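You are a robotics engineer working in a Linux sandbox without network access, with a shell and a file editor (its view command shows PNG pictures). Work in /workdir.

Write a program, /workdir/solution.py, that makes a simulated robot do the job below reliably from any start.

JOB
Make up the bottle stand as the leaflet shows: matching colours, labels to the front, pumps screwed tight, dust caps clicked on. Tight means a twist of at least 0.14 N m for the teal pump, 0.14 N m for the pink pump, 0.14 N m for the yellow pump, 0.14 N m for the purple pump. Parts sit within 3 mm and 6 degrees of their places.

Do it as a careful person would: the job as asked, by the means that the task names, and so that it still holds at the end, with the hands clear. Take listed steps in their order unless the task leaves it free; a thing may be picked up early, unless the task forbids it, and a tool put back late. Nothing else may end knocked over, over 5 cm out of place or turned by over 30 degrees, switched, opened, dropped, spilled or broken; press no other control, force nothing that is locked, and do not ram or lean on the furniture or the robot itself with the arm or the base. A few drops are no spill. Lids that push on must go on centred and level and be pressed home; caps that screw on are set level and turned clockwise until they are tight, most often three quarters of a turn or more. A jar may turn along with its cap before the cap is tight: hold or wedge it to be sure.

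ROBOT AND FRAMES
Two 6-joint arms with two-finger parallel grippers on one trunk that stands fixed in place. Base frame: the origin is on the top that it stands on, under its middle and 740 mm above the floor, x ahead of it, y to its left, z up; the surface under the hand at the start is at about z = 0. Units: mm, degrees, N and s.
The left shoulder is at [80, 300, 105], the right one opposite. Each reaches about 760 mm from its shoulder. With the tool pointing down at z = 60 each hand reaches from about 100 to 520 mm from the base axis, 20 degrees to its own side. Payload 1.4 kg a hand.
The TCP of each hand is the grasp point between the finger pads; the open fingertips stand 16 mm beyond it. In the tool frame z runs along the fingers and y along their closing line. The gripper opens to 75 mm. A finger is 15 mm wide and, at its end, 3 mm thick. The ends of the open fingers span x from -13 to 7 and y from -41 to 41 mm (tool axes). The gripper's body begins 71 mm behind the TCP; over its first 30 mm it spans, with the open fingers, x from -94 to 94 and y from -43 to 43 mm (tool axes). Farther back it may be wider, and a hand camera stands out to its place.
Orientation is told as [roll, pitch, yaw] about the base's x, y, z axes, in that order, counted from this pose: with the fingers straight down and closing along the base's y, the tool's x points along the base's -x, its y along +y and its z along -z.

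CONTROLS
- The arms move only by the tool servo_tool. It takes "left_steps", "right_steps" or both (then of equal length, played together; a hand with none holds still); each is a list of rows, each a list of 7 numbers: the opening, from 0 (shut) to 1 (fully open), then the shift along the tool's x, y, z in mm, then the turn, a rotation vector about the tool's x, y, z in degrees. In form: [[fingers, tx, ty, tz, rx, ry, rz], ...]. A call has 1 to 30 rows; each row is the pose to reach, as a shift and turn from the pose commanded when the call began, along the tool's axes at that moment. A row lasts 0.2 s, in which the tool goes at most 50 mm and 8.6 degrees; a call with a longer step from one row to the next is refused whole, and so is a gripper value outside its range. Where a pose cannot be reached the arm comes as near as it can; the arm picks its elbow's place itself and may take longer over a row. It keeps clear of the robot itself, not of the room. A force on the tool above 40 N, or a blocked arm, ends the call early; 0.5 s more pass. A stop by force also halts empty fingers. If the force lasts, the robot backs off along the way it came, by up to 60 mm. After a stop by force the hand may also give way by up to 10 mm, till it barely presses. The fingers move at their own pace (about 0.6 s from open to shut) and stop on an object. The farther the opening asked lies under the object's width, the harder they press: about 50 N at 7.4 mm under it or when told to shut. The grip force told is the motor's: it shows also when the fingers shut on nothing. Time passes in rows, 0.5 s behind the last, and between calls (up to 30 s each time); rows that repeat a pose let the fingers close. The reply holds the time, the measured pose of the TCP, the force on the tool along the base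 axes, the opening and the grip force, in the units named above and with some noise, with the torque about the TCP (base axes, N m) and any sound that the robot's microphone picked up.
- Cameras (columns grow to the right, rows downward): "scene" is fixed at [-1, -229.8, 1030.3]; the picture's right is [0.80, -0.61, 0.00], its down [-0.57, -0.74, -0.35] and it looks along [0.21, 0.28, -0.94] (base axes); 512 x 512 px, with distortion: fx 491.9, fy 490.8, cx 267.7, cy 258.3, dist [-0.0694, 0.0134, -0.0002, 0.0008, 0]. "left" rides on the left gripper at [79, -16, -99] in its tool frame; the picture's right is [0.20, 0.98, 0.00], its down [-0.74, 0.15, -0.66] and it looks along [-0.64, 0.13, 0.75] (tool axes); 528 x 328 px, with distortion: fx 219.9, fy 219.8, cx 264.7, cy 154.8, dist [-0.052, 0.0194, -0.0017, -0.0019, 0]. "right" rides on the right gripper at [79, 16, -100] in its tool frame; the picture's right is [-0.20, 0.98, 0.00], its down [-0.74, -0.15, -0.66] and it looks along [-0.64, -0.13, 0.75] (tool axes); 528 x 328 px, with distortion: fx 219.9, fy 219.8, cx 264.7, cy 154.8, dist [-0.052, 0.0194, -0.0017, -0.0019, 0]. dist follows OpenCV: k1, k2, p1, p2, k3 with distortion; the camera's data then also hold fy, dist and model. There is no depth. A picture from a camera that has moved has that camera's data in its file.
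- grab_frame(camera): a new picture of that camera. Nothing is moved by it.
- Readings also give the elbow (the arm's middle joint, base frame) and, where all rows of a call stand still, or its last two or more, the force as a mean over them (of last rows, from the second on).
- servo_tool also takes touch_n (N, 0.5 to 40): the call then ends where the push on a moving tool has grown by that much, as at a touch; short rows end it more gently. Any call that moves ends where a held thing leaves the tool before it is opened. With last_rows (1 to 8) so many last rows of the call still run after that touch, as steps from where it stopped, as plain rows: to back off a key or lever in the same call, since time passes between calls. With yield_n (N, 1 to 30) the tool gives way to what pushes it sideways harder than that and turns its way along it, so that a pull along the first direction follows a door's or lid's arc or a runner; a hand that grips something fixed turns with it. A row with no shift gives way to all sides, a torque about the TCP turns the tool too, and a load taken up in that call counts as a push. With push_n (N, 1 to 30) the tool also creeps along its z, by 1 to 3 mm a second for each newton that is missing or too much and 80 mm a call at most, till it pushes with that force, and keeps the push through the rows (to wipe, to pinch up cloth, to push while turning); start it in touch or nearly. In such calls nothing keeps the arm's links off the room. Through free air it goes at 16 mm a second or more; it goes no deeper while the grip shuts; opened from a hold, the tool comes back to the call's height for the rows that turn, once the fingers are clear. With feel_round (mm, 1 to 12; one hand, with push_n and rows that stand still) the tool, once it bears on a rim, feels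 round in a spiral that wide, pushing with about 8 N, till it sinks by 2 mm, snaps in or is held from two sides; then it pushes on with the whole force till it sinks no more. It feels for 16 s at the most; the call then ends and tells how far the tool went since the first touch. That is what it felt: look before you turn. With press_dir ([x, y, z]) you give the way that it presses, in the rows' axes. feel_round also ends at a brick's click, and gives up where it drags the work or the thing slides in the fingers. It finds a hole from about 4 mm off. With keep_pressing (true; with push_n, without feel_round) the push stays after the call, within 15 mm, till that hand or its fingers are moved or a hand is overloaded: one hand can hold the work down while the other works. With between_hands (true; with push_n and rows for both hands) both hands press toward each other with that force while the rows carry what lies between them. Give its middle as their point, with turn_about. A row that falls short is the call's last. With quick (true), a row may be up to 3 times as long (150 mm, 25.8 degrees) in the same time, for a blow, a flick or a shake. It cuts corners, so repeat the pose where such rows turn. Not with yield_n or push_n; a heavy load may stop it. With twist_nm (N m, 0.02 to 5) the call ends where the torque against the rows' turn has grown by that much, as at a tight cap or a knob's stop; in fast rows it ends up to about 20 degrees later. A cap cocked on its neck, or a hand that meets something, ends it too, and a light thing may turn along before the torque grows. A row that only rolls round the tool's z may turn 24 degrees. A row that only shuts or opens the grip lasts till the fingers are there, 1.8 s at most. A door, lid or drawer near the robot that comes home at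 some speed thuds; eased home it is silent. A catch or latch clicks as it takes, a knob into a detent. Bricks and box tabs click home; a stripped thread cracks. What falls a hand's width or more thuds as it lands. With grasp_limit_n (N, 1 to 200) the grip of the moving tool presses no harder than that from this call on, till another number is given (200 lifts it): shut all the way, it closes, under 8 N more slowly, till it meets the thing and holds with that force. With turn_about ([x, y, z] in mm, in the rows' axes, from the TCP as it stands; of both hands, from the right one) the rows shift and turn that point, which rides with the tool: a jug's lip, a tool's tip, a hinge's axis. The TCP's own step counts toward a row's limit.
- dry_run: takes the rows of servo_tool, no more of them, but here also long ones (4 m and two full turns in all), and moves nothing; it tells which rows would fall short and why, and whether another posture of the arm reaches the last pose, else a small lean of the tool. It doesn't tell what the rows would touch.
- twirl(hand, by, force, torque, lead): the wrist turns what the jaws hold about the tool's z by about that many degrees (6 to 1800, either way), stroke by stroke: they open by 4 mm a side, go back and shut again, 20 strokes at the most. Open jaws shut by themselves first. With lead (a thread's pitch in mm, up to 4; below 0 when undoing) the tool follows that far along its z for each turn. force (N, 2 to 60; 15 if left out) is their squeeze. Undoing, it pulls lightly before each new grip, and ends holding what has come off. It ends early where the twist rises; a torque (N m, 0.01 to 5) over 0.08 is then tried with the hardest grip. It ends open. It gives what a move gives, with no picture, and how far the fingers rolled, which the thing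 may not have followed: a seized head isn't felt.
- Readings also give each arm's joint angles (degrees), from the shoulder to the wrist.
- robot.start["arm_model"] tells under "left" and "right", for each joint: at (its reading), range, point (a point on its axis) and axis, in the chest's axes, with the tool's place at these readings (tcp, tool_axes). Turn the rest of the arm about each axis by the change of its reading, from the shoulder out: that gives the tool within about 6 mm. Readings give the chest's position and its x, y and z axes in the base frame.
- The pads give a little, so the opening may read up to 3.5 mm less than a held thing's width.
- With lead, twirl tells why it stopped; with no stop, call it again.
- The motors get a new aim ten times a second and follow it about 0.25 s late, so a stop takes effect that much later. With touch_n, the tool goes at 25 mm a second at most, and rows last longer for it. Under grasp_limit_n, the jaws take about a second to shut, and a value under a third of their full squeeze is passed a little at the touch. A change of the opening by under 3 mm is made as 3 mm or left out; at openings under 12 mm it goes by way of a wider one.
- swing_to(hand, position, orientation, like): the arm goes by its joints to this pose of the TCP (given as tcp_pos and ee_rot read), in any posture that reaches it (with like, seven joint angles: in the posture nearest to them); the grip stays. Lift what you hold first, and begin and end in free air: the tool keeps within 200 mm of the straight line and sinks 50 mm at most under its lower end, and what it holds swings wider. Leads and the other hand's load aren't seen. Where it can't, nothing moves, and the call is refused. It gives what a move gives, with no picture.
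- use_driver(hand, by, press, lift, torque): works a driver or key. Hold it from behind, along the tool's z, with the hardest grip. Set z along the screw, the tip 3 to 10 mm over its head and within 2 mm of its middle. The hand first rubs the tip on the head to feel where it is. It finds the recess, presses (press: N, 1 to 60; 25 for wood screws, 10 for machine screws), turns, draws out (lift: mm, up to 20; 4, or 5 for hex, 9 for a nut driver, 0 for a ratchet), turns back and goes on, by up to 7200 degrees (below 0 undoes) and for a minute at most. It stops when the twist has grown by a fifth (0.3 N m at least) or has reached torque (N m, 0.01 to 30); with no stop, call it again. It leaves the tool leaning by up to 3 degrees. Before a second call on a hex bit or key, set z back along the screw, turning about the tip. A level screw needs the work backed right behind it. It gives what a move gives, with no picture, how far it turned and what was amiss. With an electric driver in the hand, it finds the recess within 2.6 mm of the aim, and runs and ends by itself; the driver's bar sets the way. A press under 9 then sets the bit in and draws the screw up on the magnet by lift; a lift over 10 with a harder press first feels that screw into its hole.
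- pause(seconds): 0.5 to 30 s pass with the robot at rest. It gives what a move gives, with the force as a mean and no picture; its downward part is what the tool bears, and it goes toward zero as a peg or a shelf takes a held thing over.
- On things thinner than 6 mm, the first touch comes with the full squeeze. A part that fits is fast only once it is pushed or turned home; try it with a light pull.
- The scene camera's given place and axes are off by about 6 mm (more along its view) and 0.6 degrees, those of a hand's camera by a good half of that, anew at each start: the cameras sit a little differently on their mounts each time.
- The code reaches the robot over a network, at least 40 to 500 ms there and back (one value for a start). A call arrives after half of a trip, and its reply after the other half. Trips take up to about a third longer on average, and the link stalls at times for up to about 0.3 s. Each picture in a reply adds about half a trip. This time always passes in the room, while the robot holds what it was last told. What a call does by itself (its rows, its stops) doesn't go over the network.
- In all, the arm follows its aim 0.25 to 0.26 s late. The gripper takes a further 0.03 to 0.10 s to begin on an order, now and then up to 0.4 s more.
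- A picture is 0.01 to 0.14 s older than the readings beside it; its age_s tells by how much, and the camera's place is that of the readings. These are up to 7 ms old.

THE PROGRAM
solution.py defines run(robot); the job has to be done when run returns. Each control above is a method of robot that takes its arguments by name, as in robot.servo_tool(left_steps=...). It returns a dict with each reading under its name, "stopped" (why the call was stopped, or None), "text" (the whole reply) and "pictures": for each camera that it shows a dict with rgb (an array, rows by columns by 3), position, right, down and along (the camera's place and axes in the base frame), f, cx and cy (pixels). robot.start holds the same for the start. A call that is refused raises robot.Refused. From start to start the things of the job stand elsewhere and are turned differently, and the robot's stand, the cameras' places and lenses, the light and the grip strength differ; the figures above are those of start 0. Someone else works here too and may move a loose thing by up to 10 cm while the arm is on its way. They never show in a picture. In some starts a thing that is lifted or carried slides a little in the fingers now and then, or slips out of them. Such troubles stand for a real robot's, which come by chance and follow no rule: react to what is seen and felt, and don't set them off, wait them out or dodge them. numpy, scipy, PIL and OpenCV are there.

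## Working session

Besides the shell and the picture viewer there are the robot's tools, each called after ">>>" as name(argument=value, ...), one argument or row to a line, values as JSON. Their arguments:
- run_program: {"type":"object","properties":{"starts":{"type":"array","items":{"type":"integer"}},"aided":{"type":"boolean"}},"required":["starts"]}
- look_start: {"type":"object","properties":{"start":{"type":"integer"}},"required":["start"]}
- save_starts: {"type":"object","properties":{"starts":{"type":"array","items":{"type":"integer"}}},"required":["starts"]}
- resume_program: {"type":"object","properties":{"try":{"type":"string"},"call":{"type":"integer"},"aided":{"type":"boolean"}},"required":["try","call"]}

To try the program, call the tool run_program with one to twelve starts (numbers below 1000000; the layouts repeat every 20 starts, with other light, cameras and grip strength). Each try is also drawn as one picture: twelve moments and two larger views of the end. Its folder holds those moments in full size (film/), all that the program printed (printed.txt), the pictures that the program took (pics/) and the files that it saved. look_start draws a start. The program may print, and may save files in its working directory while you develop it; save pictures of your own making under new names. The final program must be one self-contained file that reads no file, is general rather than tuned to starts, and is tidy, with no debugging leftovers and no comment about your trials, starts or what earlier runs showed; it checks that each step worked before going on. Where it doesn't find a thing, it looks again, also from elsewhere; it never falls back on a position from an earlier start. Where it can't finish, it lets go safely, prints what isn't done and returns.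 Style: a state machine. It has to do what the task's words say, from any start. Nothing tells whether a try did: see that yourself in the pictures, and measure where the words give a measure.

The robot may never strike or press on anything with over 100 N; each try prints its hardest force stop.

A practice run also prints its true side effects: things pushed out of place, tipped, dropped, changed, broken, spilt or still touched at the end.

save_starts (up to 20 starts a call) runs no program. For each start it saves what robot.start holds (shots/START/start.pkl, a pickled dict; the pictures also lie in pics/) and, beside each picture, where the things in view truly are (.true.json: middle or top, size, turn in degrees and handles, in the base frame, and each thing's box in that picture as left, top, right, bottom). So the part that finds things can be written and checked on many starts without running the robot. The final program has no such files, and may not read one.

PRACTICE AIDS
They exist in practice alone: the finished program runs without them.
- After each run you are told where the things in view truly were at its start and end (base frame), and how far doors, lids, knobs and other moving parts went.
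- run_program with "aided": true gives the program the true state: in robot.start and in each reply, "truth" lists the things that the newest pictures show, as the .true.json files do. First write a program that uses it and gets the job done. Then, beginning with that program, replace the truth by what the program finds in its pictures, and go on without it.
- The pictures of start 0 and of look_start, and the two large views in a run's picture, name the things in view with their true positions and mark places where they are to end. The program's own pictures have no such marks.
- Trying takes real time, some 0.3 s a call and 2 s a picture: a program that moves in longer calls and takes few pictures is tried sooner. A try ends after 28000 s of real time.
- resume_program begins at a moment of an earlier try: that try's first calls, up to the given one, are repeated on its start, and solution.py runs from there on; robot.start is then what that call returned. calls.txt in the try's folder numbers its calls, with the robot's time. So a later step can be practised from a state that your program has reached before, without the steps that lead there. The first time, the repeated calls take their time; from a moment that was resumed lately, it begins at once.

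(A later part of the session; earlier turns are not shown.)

View /workdir/tmp/a.png

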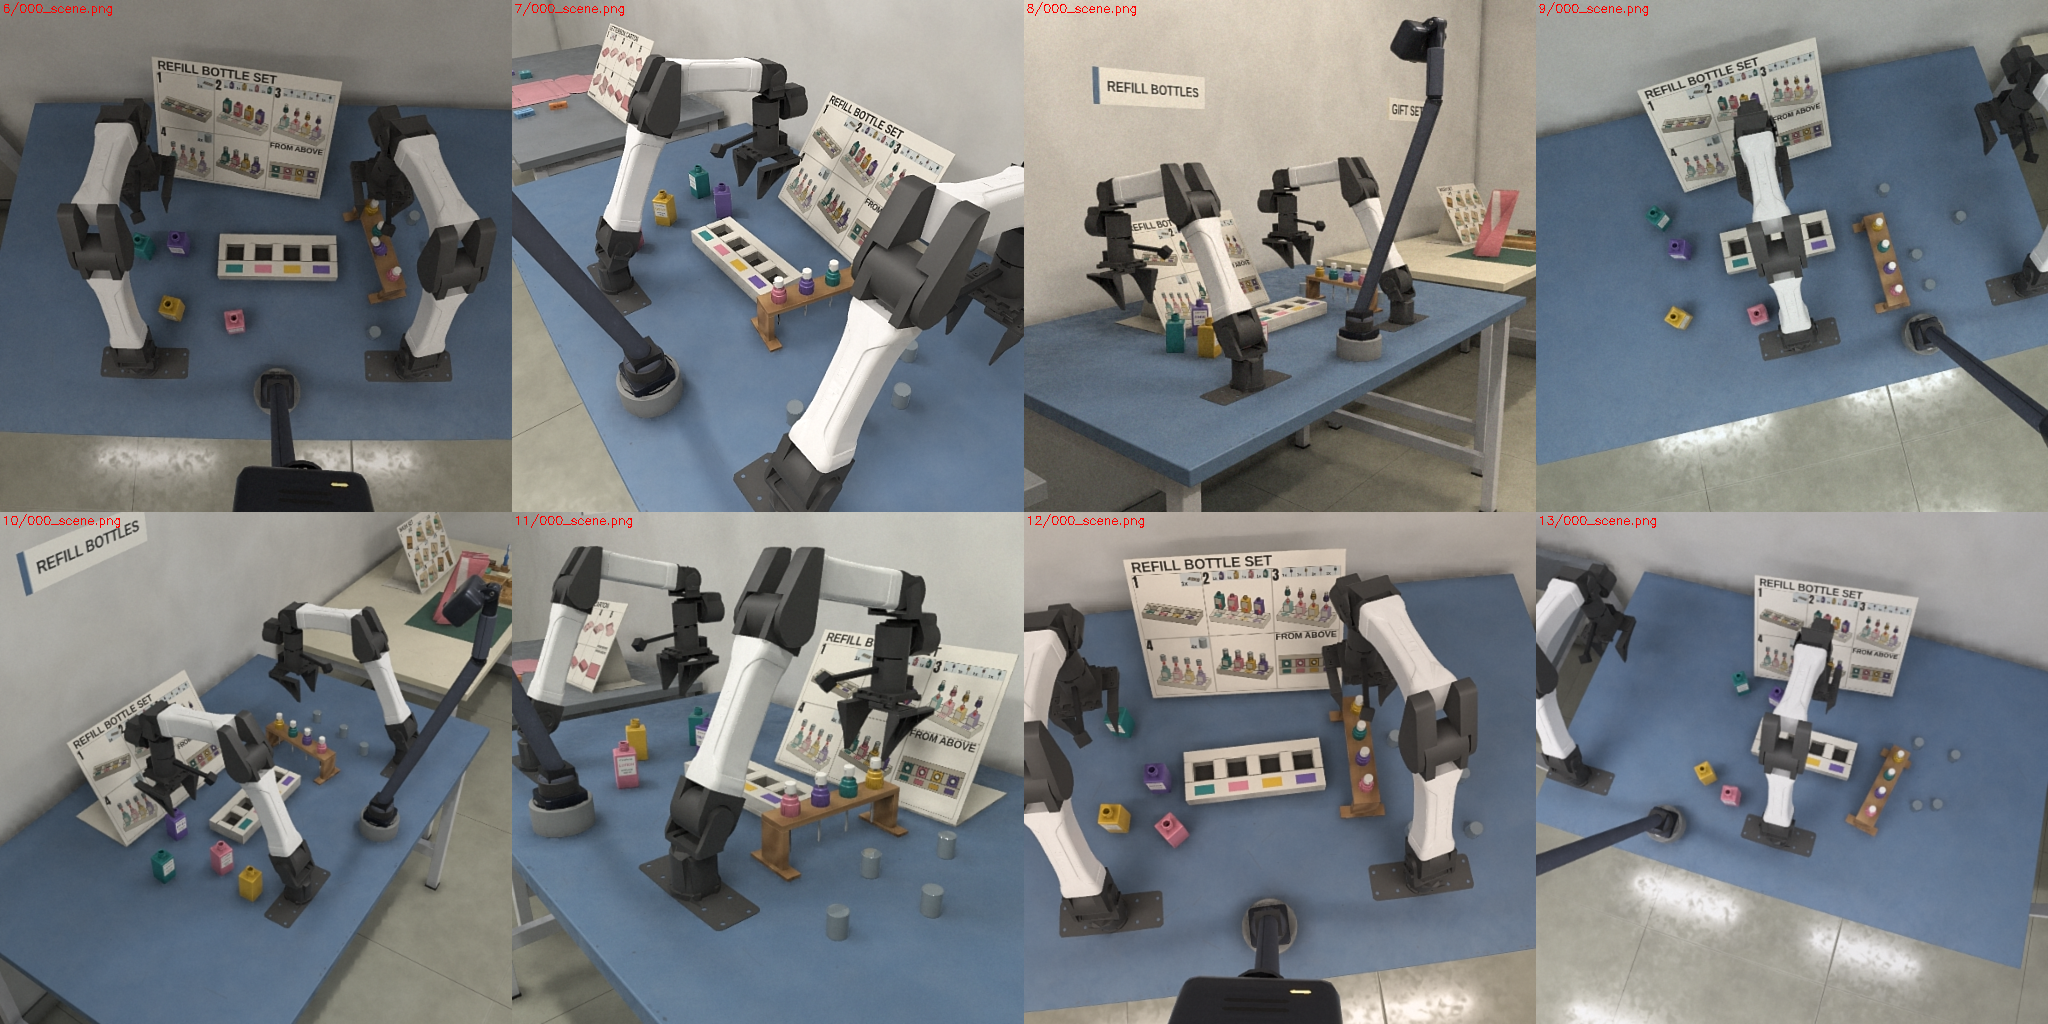

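View /workdir/tmp/b.png

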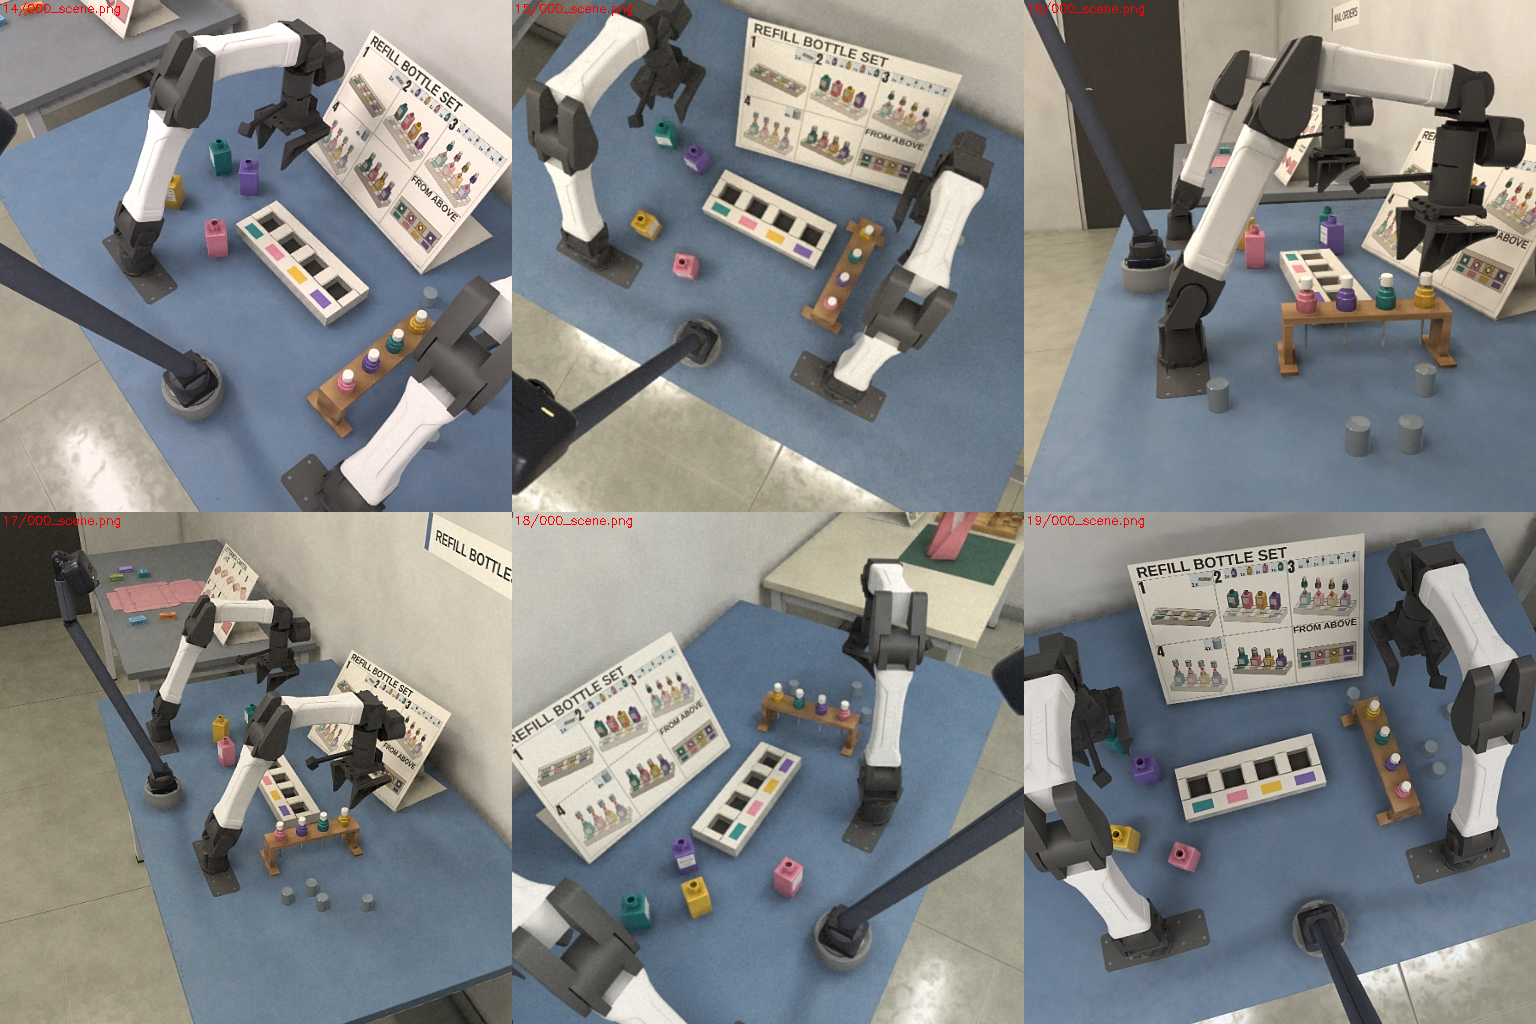

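View /workdir/tmp/c.png

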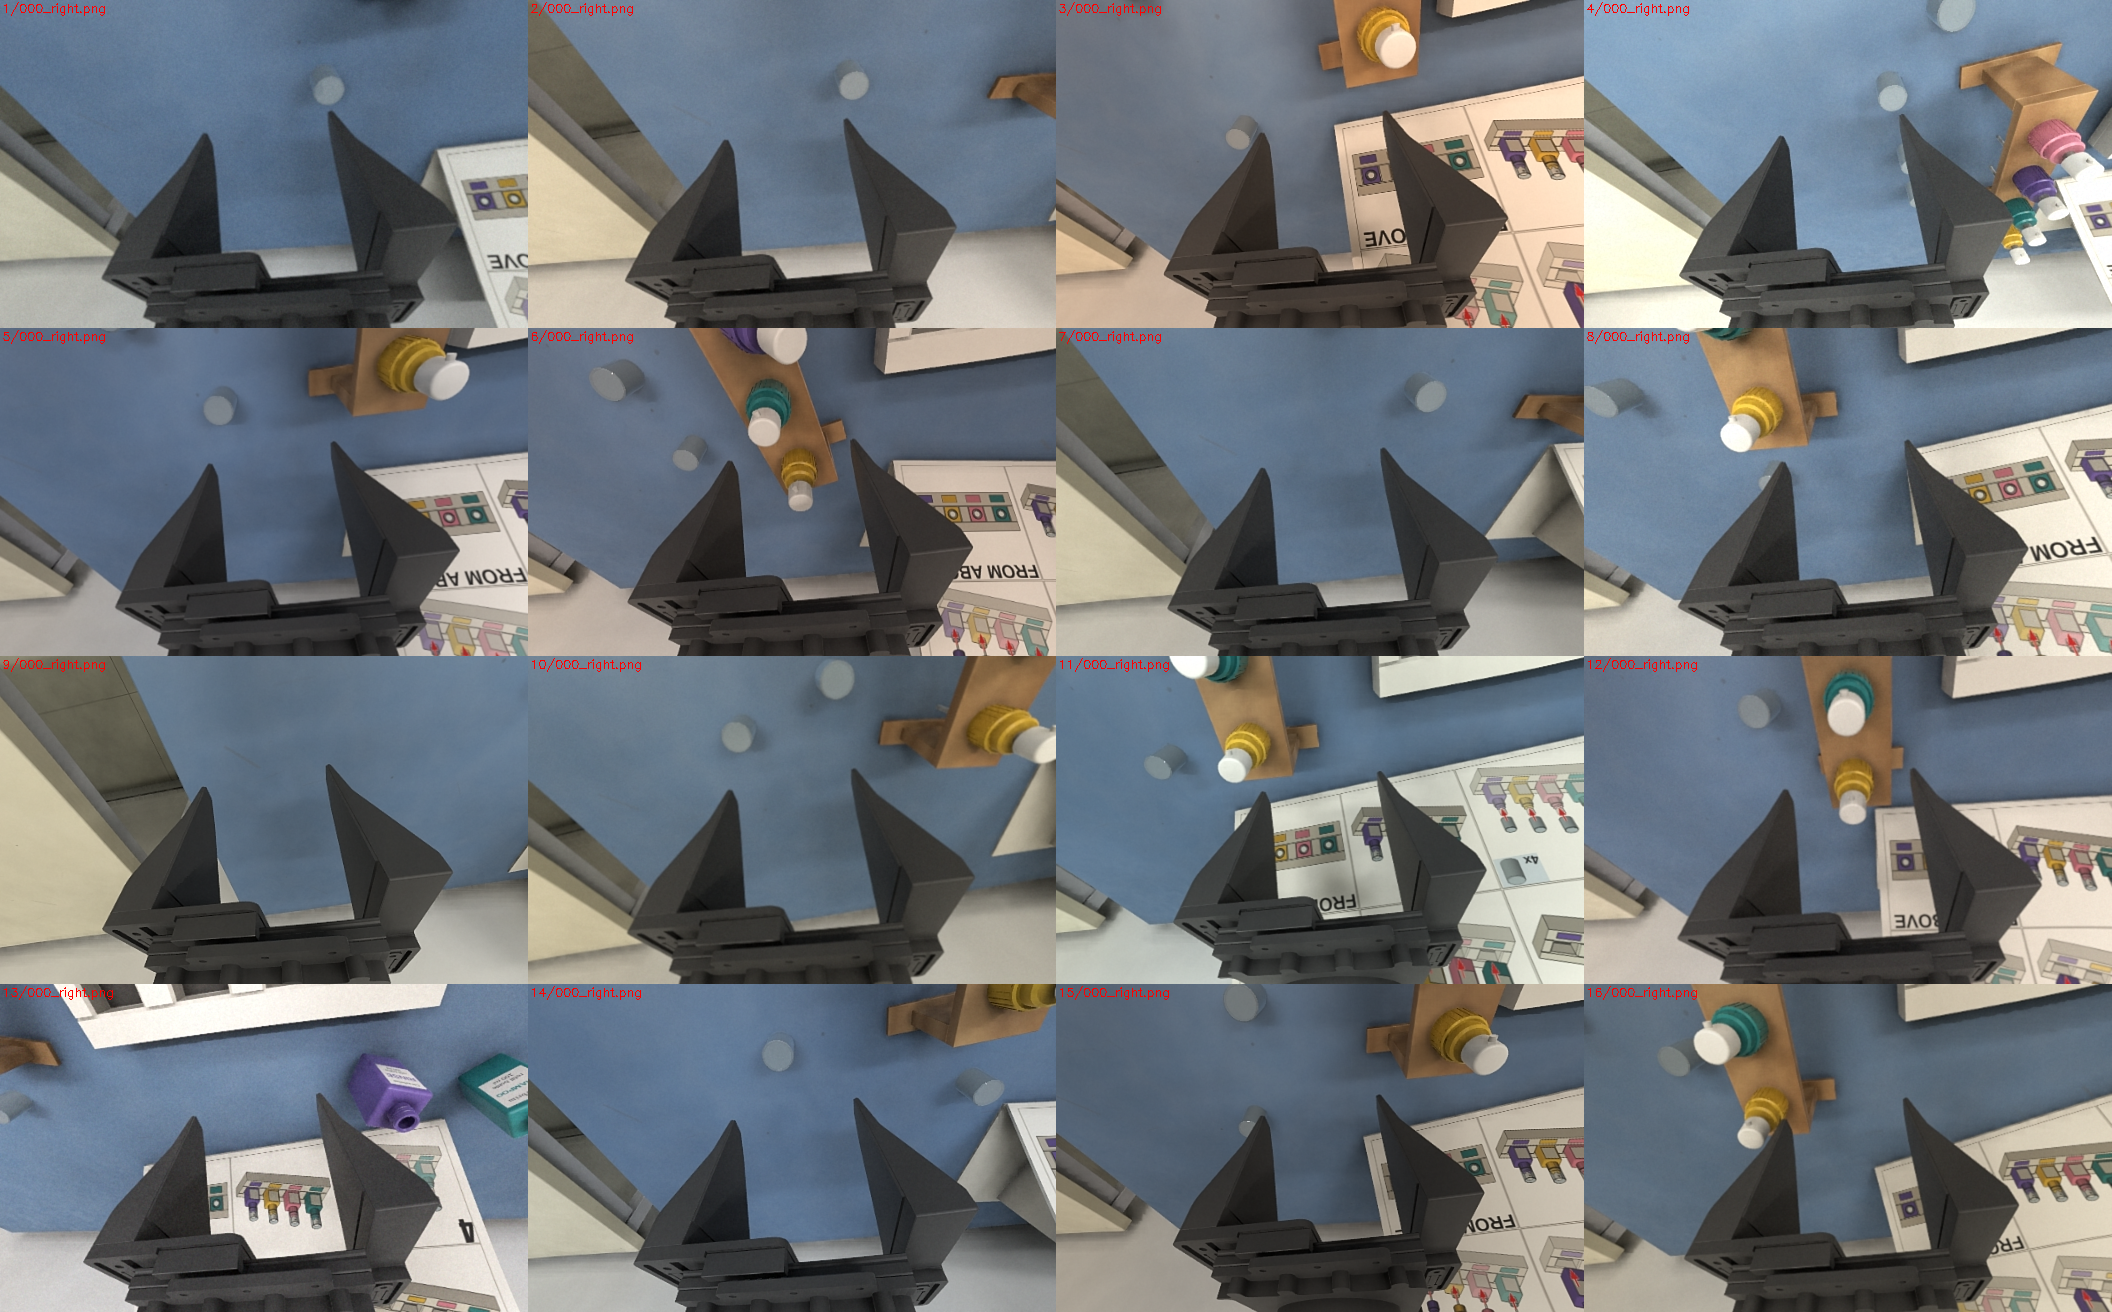

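View /workdir/tmp/d.png

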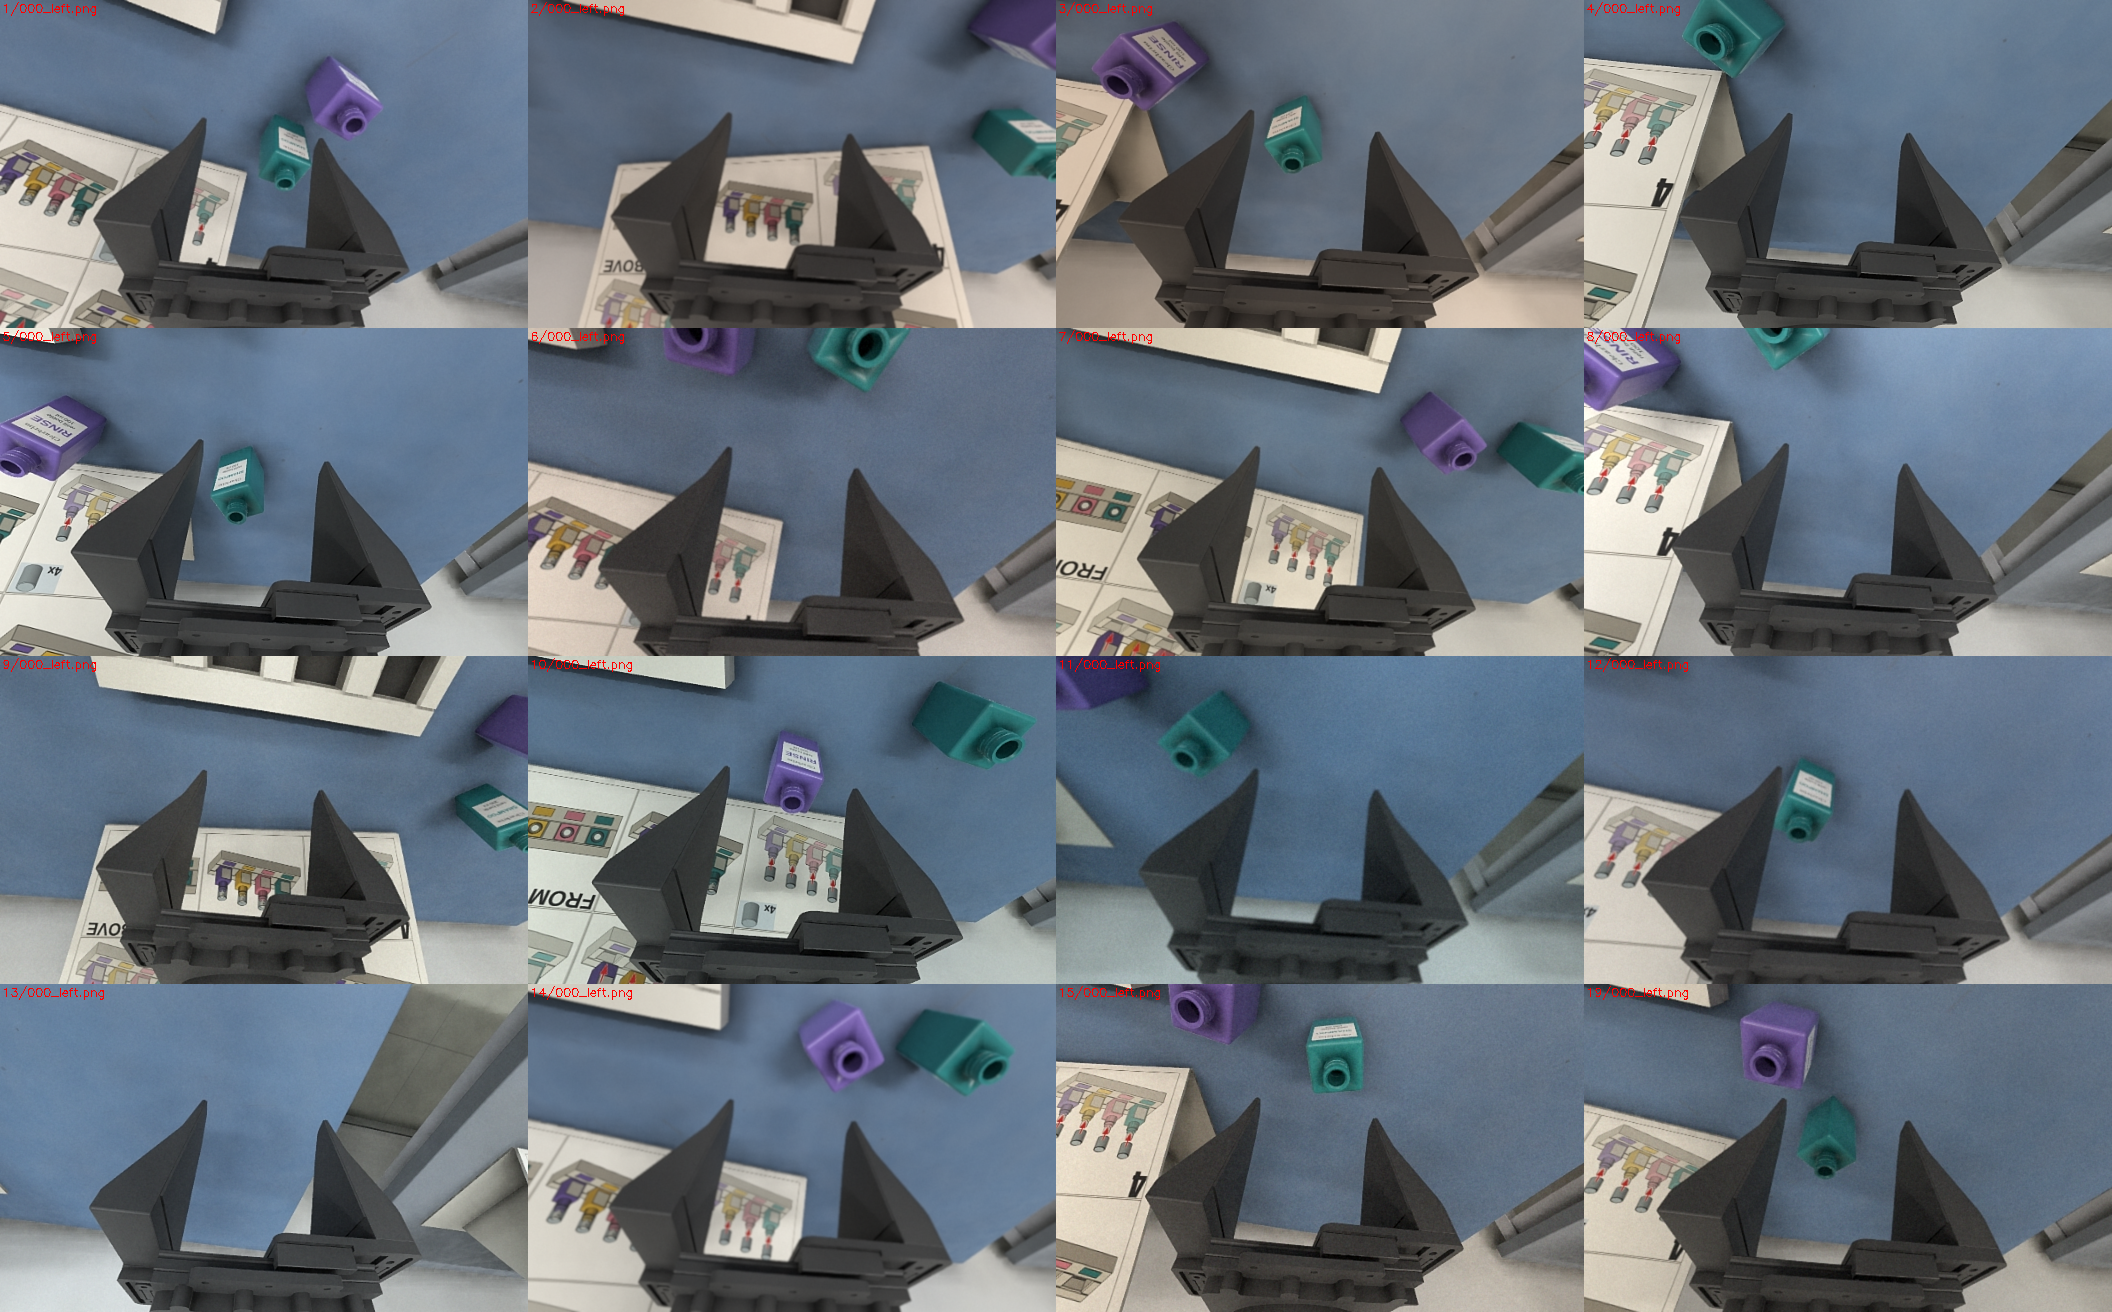

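```bash
cd /workdir; python3 - <<'E'
import pickle, numpy as np
np.set_printoptions(precision=3,suppress=True,linewidth=200)
from scipy.spatial.transform import Rotation as Ro
for s in range(20):
    d=pickle.load(open(f'shots/{s}/start.pkl','rb'))
    o=f'{s} '
    for h in ('left','right'):
        R=np.array(d['arm_model'][h]['tool_axes']).T; p=np.array(d[h+'_tcp_pos']); c=d['pictures'][h]
        o+=f"{p.round()} cam {(R.T@(c['position']-p)).round(1)} {(R.T@c['along']).round(3)} "
    c=d['pictures']['left']; o+=f"f {c['f']} {c['cx']} {c['cy']} {c['dist'][:2]} {c['rgb'].shape}"
    c=d['pictures']['scene']; o+=f" S {c['position'].round()} {c['f']}"
    print(o)
E
cat > dev/base.py <<'E'
import numpy as np, cv2, pickle, time
from scipy.spatial.transform import Rotation
np.set_printoptions(precision=2,suppress=True,linewidth=200)
DOWN=np.diag([-1.,1.,-1.])
def rot(v): return cv2.Rodrigues(np.radians(np.asarray(v,float)))[0]
def rotvec(R): return np.degrees(Rotation.from_matrix(R).as_rotvec())
def pose(R=None,p=(0,0,0)):
    T=np.eye(4)
    if R is not None: T[:3,:3]=R
    T[:3,3]=p
    return T
def inv(T): return pose(T[:3,:3].T,-T[:3,:3].T@T[:3,3])
def from_rpy(a): return Rotation.from_euler('xyz',a,degrees=True).as_matrix()@DOWN
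def to_rpy(R): return Rotation.from_matrix(R@DOWN).as_euler('xyz',degrees=True)
def tool(p,yaw=0,lean=0): return pose(rot([0,0,yaw])@rot([0,-lean,0])@DOWN,p)
J=[0,1,3,4,5,6]
class Kin:
    def __init__(s,m,chest=(0,0,105)):
        s.q0=np.array(m['at'])[J]; s.lim=np.array(m['range'])[J]
        s.pt=np.array(m['point'])[J]+chest; s.ax=np.array(m['axis'])[J]; s.ax/=np.linalg.norm(s.ax,axis=1)[:,None]
        s.T0=pose(Rotation.from_matrix(np.array(m['tool_axes']).T).as_matrix(),np.array(m['tcp'])+chest)
    def chain(s,q):
        T=np.eye(4); P=[];A=[]
        for i in range(6):
            P.append(T[:3,:3]@s.pt[i]+T[:3,3]); A.append(T[:3,:3]@s.ax[i])
            R=rot(s.ax[i]*(q[i]-s.q0[i])); T=T@pose(R,s.pt[i]-R@s.pt[i])
        return T@s.T0,np.array(P),np.array(A)
    def fk(s,q): return s.chain(q)[0]
    def jac(s,q):
        T,P,A=s.chain(q); return T,np.vstack([np.cross(A,T[:3,3]-P).T*np.pi/180,A.T])
    def ik(s,G,q):
        q=np.array(q,float); W=np.array([1,1,1,4,4,4.])
        for it in range(60):
            T,Jm=s.jac(q); e=np.r_[G[:3,3]-T[:3,3],rotvec(G[:3,:3]@T[:3,:3].T)]*W
            if np.abs(e).max()<0.02: break
            Jm=Jm*W[:,None]; d=np.linalg.solve(Jm.T@Jm+0.05*np.eye(6),Jm.T@e)
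            q=np.clip(q+d*min(1,15/np.abs(d).max()),s.lim[:,0],s.lim[:,1])
        return q,np.abs(e).max()
class Arm:
    def __init__(s,robot,side,log):
        s.robot=robot; s.side=side; s.log=log; s.kin=Kin(robot.start['arm_model'][side]); s.take(robot.start); s.cmd=s.T.copy(); s.grip=1.0
    def take(s,r):
        s.r=r; s.T=pose(from_rpy(r[s.side+'_ee_rot']),r[s.side+'_tcp_pos']); s.q=np.array(r[s.side+'_joint angles'])[J]
    def rows(s,G,mm=30,deg=7,hold=2):
        D=inv(s.cmd)@G; v=rotvec(D[:3,:3]); n=int(max(1,np.ceil(np.linalg.norm(D[:3,3])/mm),np.ceil(np.linalg.norm(v)/deg)))
        return [[s.grip,*(D[:3,3]*min(1,k/n)).tolist(),*(v*min(1,k/n)).tolist()] for k in range(1,n+1+hold)]
    def go(s,G,mm=30,deg=7,hold=2,**kw):
        r=s.robot.servo_tool(**{s.side+'_steps':s.rows(G,mm,deg,hold)},**kw); s.cmd=G.copy(); s.take(r)
        s.log.append(('go',s.side,G.copy(),r)); return r
    def snap(s,cam=None):
        r=s.robot.grab_frame(camera=cam or s.side); s.log.append(('snap',s.side,s.cmd.copy(),r)); return r
E
cat > dev/e1.py <<'E'
def run(robot):
    import os,sys
    print(os.getcwd(),os.listdir('.'),[a for a in dir(robot) if not a.startswith('_')])
    log=[]; L=Arm(robot,'left',log); R=Arm(robot,'right',log)
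    r=L.go(tool([380,300,200],0,30)); print(r.keys(), r['text'], r['pictures'].keys())
    r=L.snap(); print(r.keys(), r['text'])
    r=robot.dry_run(left_steps=L.rows(tool([500,300,300],0,0),hold=0)); print(r)
    R.go(tool([380,-300,210],0,30))
    for A,ps in ((L,[([330,120,160],-30,15),([400,60,170],-20,40),([440,40,160],-10,30),([330,100,120],0,10),([330,100,120],-60,10),([330,100,120],-100,10),([300,100,150],-40,35),([260,238,140],0,5),([200,238,130],0,20),([330,330,150],20,5),([330,330,150],-50,5)]),
                 (R,[([330,-20,160],30,20),([440,-60,160],10,30),([330,-30,120],0,10),([330,-30,120],60,10),([330,-30,170],90,25),([290,-226,170],0,5),([290,-226,170],90,20),([290,-250,170],90,45),([290,-370,160],0,5),([269,-408,70],0,0)])):
        for p,y,l in ps:
            G=tool(p,y,l); q,e=A.kin.ik(G,A.q); r=A.go(G); F=A.kin.fk(A.q)
            print(A.side,p,y,l,'ik',q,round(e,2),'dq',A.q-q,'dp',A.T[:3,3]-G[:3,3],'fk',F[:3,3]-A.T[:3,3],r[A.side+'_ft_force'],r['stopped'],r['time_s'])
            A.snap()
    L.snap('scene')
    pickle.dump((robot.start,log),open('log.pkl','wb'))
E
cat dev/base.py dev/e1.py > solution.py
```

```text
0 [398. 297. 124.] cam [ 78.5 -16.6 -98.8] [-0.643  0.134  0.754] [ 398. -297.  122.] cam [ 78.4  17.6 -99.6] [-0.643 -0.133  0.755] f 219.9 264.7 154.8 [-0.052  0.019] (328, 528, 3) S [  -1. -230. 1030.] 491.9
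1 [397. 296. 117.] cam [ 79.2 -16.1 -99. ] [-0.642  0.133  0.755] [ 396. -297.  122.] cam [ 80.   16.1 -99.4] [-0.642 -0.133  0.755] f 219.9 264.7 154.8 [-0.052  0.019] (328, 528, 3) S [ -68.  -52. 1006.] 463.5
2 [396. 296. 118.] cam [ 79.  -16.6 -98.7] [-0.643  0.135  0.754] [ 393. -297.  124.] cam [ 78.   15.8 -99.5] [-0.643 -0.132  0.754] f 219.9 264.7 154.8 [-0.052  0.019] (328, 528, 3) S [ -10.  239. 1038.] 375.0
3 [398. 297. 121.] cam [ 79.  -16.7 -98.7] [-0.642  0.133  0.755] [ 398. -297.  126.] cam [ 78.   16.9 -99.4] [-0.642 -0.134  0.755] f 219.9 264.7 154.8 [-0.052  0.019] (328, 528, 3) S [  28.   -6. 1075.] 489.4
4 [398. 296. 121.] cam [ 79.1 -16.3 -98.7] [-0.643  0.132  0.754] [ 197. -525.  121.] cam [ 78.6  15.3 -99.5] [-0.643 -0.135  0.754] f 219.9 264.7 154.8 [-0.052  0.019] (328, 528, 3) S [ -20.   25. 1050.] 431.7
5 [397. 297. 117.] cam [ 79.  -16.3 -98.6] [-0.643  0.134  0.754] [ 397. -297.  122.] cam [ 80.   15.7 -99.4] [-0.643 -0.133  0.754] f 219.9 264.7 154.8 [-0.052  0.019] (328, 528, 3) S [ -49.  147. 1014.] 507.9
6 [398. 297. 109.] cam [ 79.2 -16.3 -98.8] [-0.644  0.133  0.753] [ 386. -221.  123.] cam [ 79.8  17.  -99.4] [-0.644 -0.134  0.753] f 219.9 264.7 154.8 [-0.052  0.019] (328, 528, 3) S [ -31.   25. 1010.] 438.8
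7 [397. 296. 124.] cam [ 79.1 -16.3 -98.7] [-0.643  0.131  0.755] [ 397. -297.  122.] cam [ 79.   15.4 -99.6] [-0.643 -0.135  0.754] f 219.9 264.7 154.8 [-0.052  0.019] (328, 528, 3) S [-132. -530.  651.] 487.2
8 [398. 296. 118.] cam [ 78.9 -16.5 -98.7] [-0.642  0.134  0.755] [ 397. -296.  123.] cam [ 77.4  15.8 -99.6] [-0.642 -0.132  0.755] f 219.9 264.7 154.8 [-0.052  0.019] (328, 528, 3) S [-762. 1196.  466.] 656.7
9 [397. 297. 120.] cam [ 79.  -16.2 -98.7] [-0.643  0.135  0.754] [ 397. -296.  122.] cam [ 79.2  15.1 -99.8] [-0.642 -0.131  0.755] f 219.9 264.7 154.8 [-0.052  0.019] (328, 528, 3) S [  16.  291. 1125.] 442.1
10 [396. 297. 117.] cam [ 79.2 -17.  -98.9] [-0.643  0.132  0.754] [ 398. -297.  122.] cam [ 77.9  16.3 -99.5] [-0.643 -0.135  0.754] f 219.9 264.7 154.8 [-0.052  0.019] (328, 528, 3) S [-437. 1174. 1199.] 656.7
11 [396. 297. 121.] cam [ 79.  -16.2 -98.7] [-0.641  0.132  0.756] [ 397. -296.  125.] cam [ 79.5  15.2 -99.2] [-0.641 -0.135  0.756] f 219.9 264.7 154.8 [-0.052  0.019] (328, 528, 3) S [-291. -862.  423.] 574.2
12 [398. 297. 109.] cam [ 79.  -16.9 -98.5] [-0.643  0.133  0.755] [ 387. -221.  124.] cam [ 77.8  17.2 -99.4] [-0.643 -0.133  0.754] f 219.9 264.7 154.8 [-0.052  0.019] (328, 528, 3) S [-78. -30. 998.] 510.6
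13 [398. 296. 113.] cam [ 79.  -16.4 -98.9] [-0.643  0.133  0.754] [ 395. -297.  124.] cam [ 78.7  14.9 -99.3] [-0.642 -0.134  0.755] f 219.9 264.7 154.8 [-0.052  0.019] (328, 528, 3) S [ -62. -408. 1152.] 419.9
14 [398. 297. 106.] cam [ 78.8 -16.1 -98.6] [-0.643  0.133  0.754] [ 397. -297.  122.] cam [ 80.5  16.9 -99.4] [-0.643 -0.133  0.754] f 219.9 264.7 154.8 [-0.052  0.019] (328, 528, 3) S [-122. -385.  886.] 552.4
15 [396. 297. 119.] cam [ 79.  -16.5 -98.7] [-0.644  0.132  0.754] [ 393. -297.  125.] cam [ 76.6  16.2 -98.1] [-0.644 -0.134  0.754] f 219.9 264.7 154.8 [-0.052  0.019] (328, 528, 3) S [  26. -188. 1084.] 496.7
16 [397. 296. 119.] cam [ 78.8 -16.4 -98.6] [-0.643  0.133  0.754] [ 398. -296.  124.] cam [ 78.9  17.3 -99.5] [-0.644 -0.133  0.754] f 219.9 264.7 154.8 [-0.052  0.019] (328, 528, 3) S [   80. -1000.   385.] 541.3
17 [398. 296. 121.] cam [ 78.8 -15.7 -98.6] [-0.643  0.133  0.754] [ 397. -297.  126.] cam [ 80.4  15.4 -99.5] [-0.643 -0.133  0.754] f 219.9 264.7 154.8 [-0.052  0.019] (328, 528, 3) S [ -206. -1419.  1148.] 656.7
18 [397. 297. 117.] cam [ 79.4 -16.3 -98.7] [-0.644  0.133  0.753] [ 188. -627.  124.] cam [ 78.7  15.1 -99.6] [-0.644 -0.133  0.754] f 219.9 264.7 154.8 [-0.052  0.019] (328, 528, 3) S [-84. 373. 906.] 512.7
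19 [396. 296. 110.] cam [ 79.3 -16.6 -98.5] [-0.643  0.134  0.754] [ 398. -296.  122.] cam [ 78.   15.  -99.5] [-0.643 -0.133  0.754] f 219.9 264.7 154.8 [-0.052  0.019] (328, 528, 3) S [   2.   56. 1031.] 531.4
```

>>> run_program(
  starts=[0],
  aided=true,
)

```text
start 0: the program ran to its end; ended at 59 s after 47 calls; force stops 0; side effects: none; picture: runs/002_start0/film.png
truly, at the start (base frame, mm): teal refill bottle middle [330.0, 377.0, 43.0], turned -25.0 degrees; pink refill bottle middle [256.0, 238.0, 43.0], turned -88.0 degrees; yellow refill bottle middle [190.0, 383.0, 43.0], turned -96.0 degrees; purple refill bottle middle [363.0, 287.0, 43.0], turned 54.0 degrees; teal pump middle [334.0, -226.0, 69.0], turned -90.0 degrees; pink pump middle [224.0, -226.0, 69.0], turned -90.0 degrees; dust cap middle [170.0, -368.0, 17.0], turned 100.0 degrees; yellow pump middle [389.0, -226.0, 69.0], turned -90.0 degrees; dust cap middle [430.0, -325.0, 17.0], turned -112.0 degrees; purple pump middle [279.0, -226.0, 69.0], turned -90.0 degrees; dust cap middle [269.0, -408.0, 17.0], turned -108.0 degrees; pump holder middle [306.0, -226.0, 38.0], turned 0.0 degrees; bottle stand middle [312.0, 50.0, 17.0], turned -90.0 degrees; bottle stand leaflet middle [607.0, -12.0, 133.0], turned -97.0 degrees
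truly, at the end (base frame, mm): teal refill bottle middle [330.0, 377.0, 43.0], turned -25.0 degrees; pink refill bottle middle [256.0, 238.0, 43.0], turned -88.0 degrees; yellow refill bottle middle [190.0, 383.0, 43.0], turned -96.0 degrees; purple refill bottle middle [363.0, 287.0, 43.0], turned 54.0 degrees; teal pump middle [334.0, -226.0, 69.0], turned -90.0 degrees; dust cap middle [250.0, -300.0, 17.0], turned -90.0 degrees; pink pump middle [224.0, -226.0, 69.0], turned -90.0 degrees; yellow pump middle [389.0, -226.0, 69.0], turned -90.0 degrees; dust cap middle [430.0, -325.0, 17.0], turned -112.0 degrees; purple pump middle [279.0, -226.0, 69.0], turned -90.0 degrees; dust cap middle [269.0, -408.0, 17.0], turned -108.0 degrees; pump holder middle [306.0, -226.0, 38.0], turned 0.0 degrees; bottle stand middle [312.0, 50.0, 17.0], turned -90.0 degrees; bottle stand leaflet middle [607.0, -12.0, 133.0], turned -97.0 degrees
-0.4] fk [-0.15  0.04 -0.13] [-0.8, 0.0, -0.6] None 23.8
left [200, 238, 130] 0 20 ik [ 26.48 -34.89 127.18  69.67  98.78  25.08] 0.0 dq [ 0.02  0.49 -0.58 -0.27 -0.28 -0.38] dp [ 2.7 -2.1  2. ] fk [-0.13  0.15 -0.12] [1.2, 0.7, 1.6] None 25.5
left [330, 330, 150] 20 5 ik [-7.66  5.   93.02 77.1  91.07 12.29] 0.01 dq [ 0.16 -0.3   0.38 -0.4   0.23  0.41] dp [ 0.1 -0.3 -0.8] fk [ 0.02 -0.1   0.4 ] [-1.1, -0.2, -0.3] None 27.9
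left [330, 330, 150] -50 5 ik [ -1.49   3.03  95.09  78.76  86.1  -51.38] 0.0 dq [-0.21 -0.13  0.11 -0.26  0.   -0.02] dp [ 0.6  0.9 -0.3] fk [-0.1   0.14  0.37] [-0.8, -0.6, -0.6] None 31.1
right [330, -20, 160] 30 20 ik [46.7  18.01 75.45 67.33 95.64 15.75] 0.0 dq [-0.1  -0.11 -0.25 -0.03  0.06 -0.35] dp [ 1.3 -0.2  1.8] fk [ 0.06 -0.02  0.17] [-1.4, -1.3, -1.6] None 34.2
right [440, -60, 160] 10 30 ik [ 34.68  23.56  70.03  58.73 102.05  21.71] 0.01 dq [-0.08 -0.76  0.97 -0.13 -0.15 -0.61] dp [-2.8 -2.7 -0.1] fk [0.19 0.16 0.41] [-0.4, -1.0, -0.7] None 36.1
right [330, -30, 120] 0 10 ik [43.51 24.99 74.11 73.62 96.87 43.08] 0.0 dq [ 0.09 -0.29 -0.11 -0.32  0.33  0.02] dp [1.8 0.8 2. ] fk [-0.3   0.12  0.24] [0.9, 0.2, -0.5] None 38.3
right [330, -30, 120] 60 10 ik [ 45.54  25.09  74.07  71.16  87.52 -14.24] 0.0 dq [-0.04  0.11 -0.27  0.04  0.28  0.54] dp [ 1.3 -0.4  0.7] fk [-0.24  0.44 -0.22] [0.3, 0.4, -0.2] None 41.3
right [330, -30, 170] 90 25 ik [ 41.58  15.84  76.26  70.71  71.57 -45.6 ] 0.0 dq [ 0.32  0.26 -0.46  0.39  0.33  0.3 ] dp [-0.8  1.2  0. ] fk [-0.14 -0.28  0.24] [1.0, 1.2, 1.0] None 43.4
right [290, -226, 170] 0 5 ik [15.93 -1.03 94.69 81.54 91.37 15.88] 0.0 dq [ 0.37  0.23 -0.29 -0.04 -0.07 -0.08] dp [0.9 2.3 0.1] fk [-0.06 -0.29  0.11] [-0.1, -0.6, -0.1] None 47.4
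right [290, -226, 170] 90 20 ik [ 14.25  -8.02 100.68  82.23  70.64 -74.87] 0.01 dq [ 0.05  0.02  0.02 -0.13  0.16  0.47] dp [ 0.3  0.1 -0.2] fk [-0.14 -0.23 -0.01] [0.8, 0.2, 0.3] None 51.1
right [290, -250, 170] 90 45 ik [  -9.03   -5.82  104.04   88.     45.71 -102.65] 10.63 dq [ 3.23 -1.78  0.46 -0.4   2.89  4.65] dp [ 0.8  3.9 -0.3] fk [-0.32  0.48 -0.17] [-1.9, 1.4, 0.4] None 52.7
right [290, -370, 160] 0 5 ik [-15.1   -1.63  97.56  79.23  88.7  -15.04] 0.01 dq [ 2.9  -1.17  0.04  0.17  3.    2.34] dp [-0.6  5.5  4.8] fk [-0.07 -0.06  0.13] [-0.5, 0.4, -1.3] None 56.7
right [269, -408, 70] 0 0 ik [-23.11   2.11 115.07  62.82  90.   -23.11] 0.02 dq [ 1.91 -1.61 -0.67  0.78  2.7   1.91] dp [1.5 0.6 9.8] fk [0.05 0.25 0.11] [0.4, 0.3, 0.9] None 58.7
```

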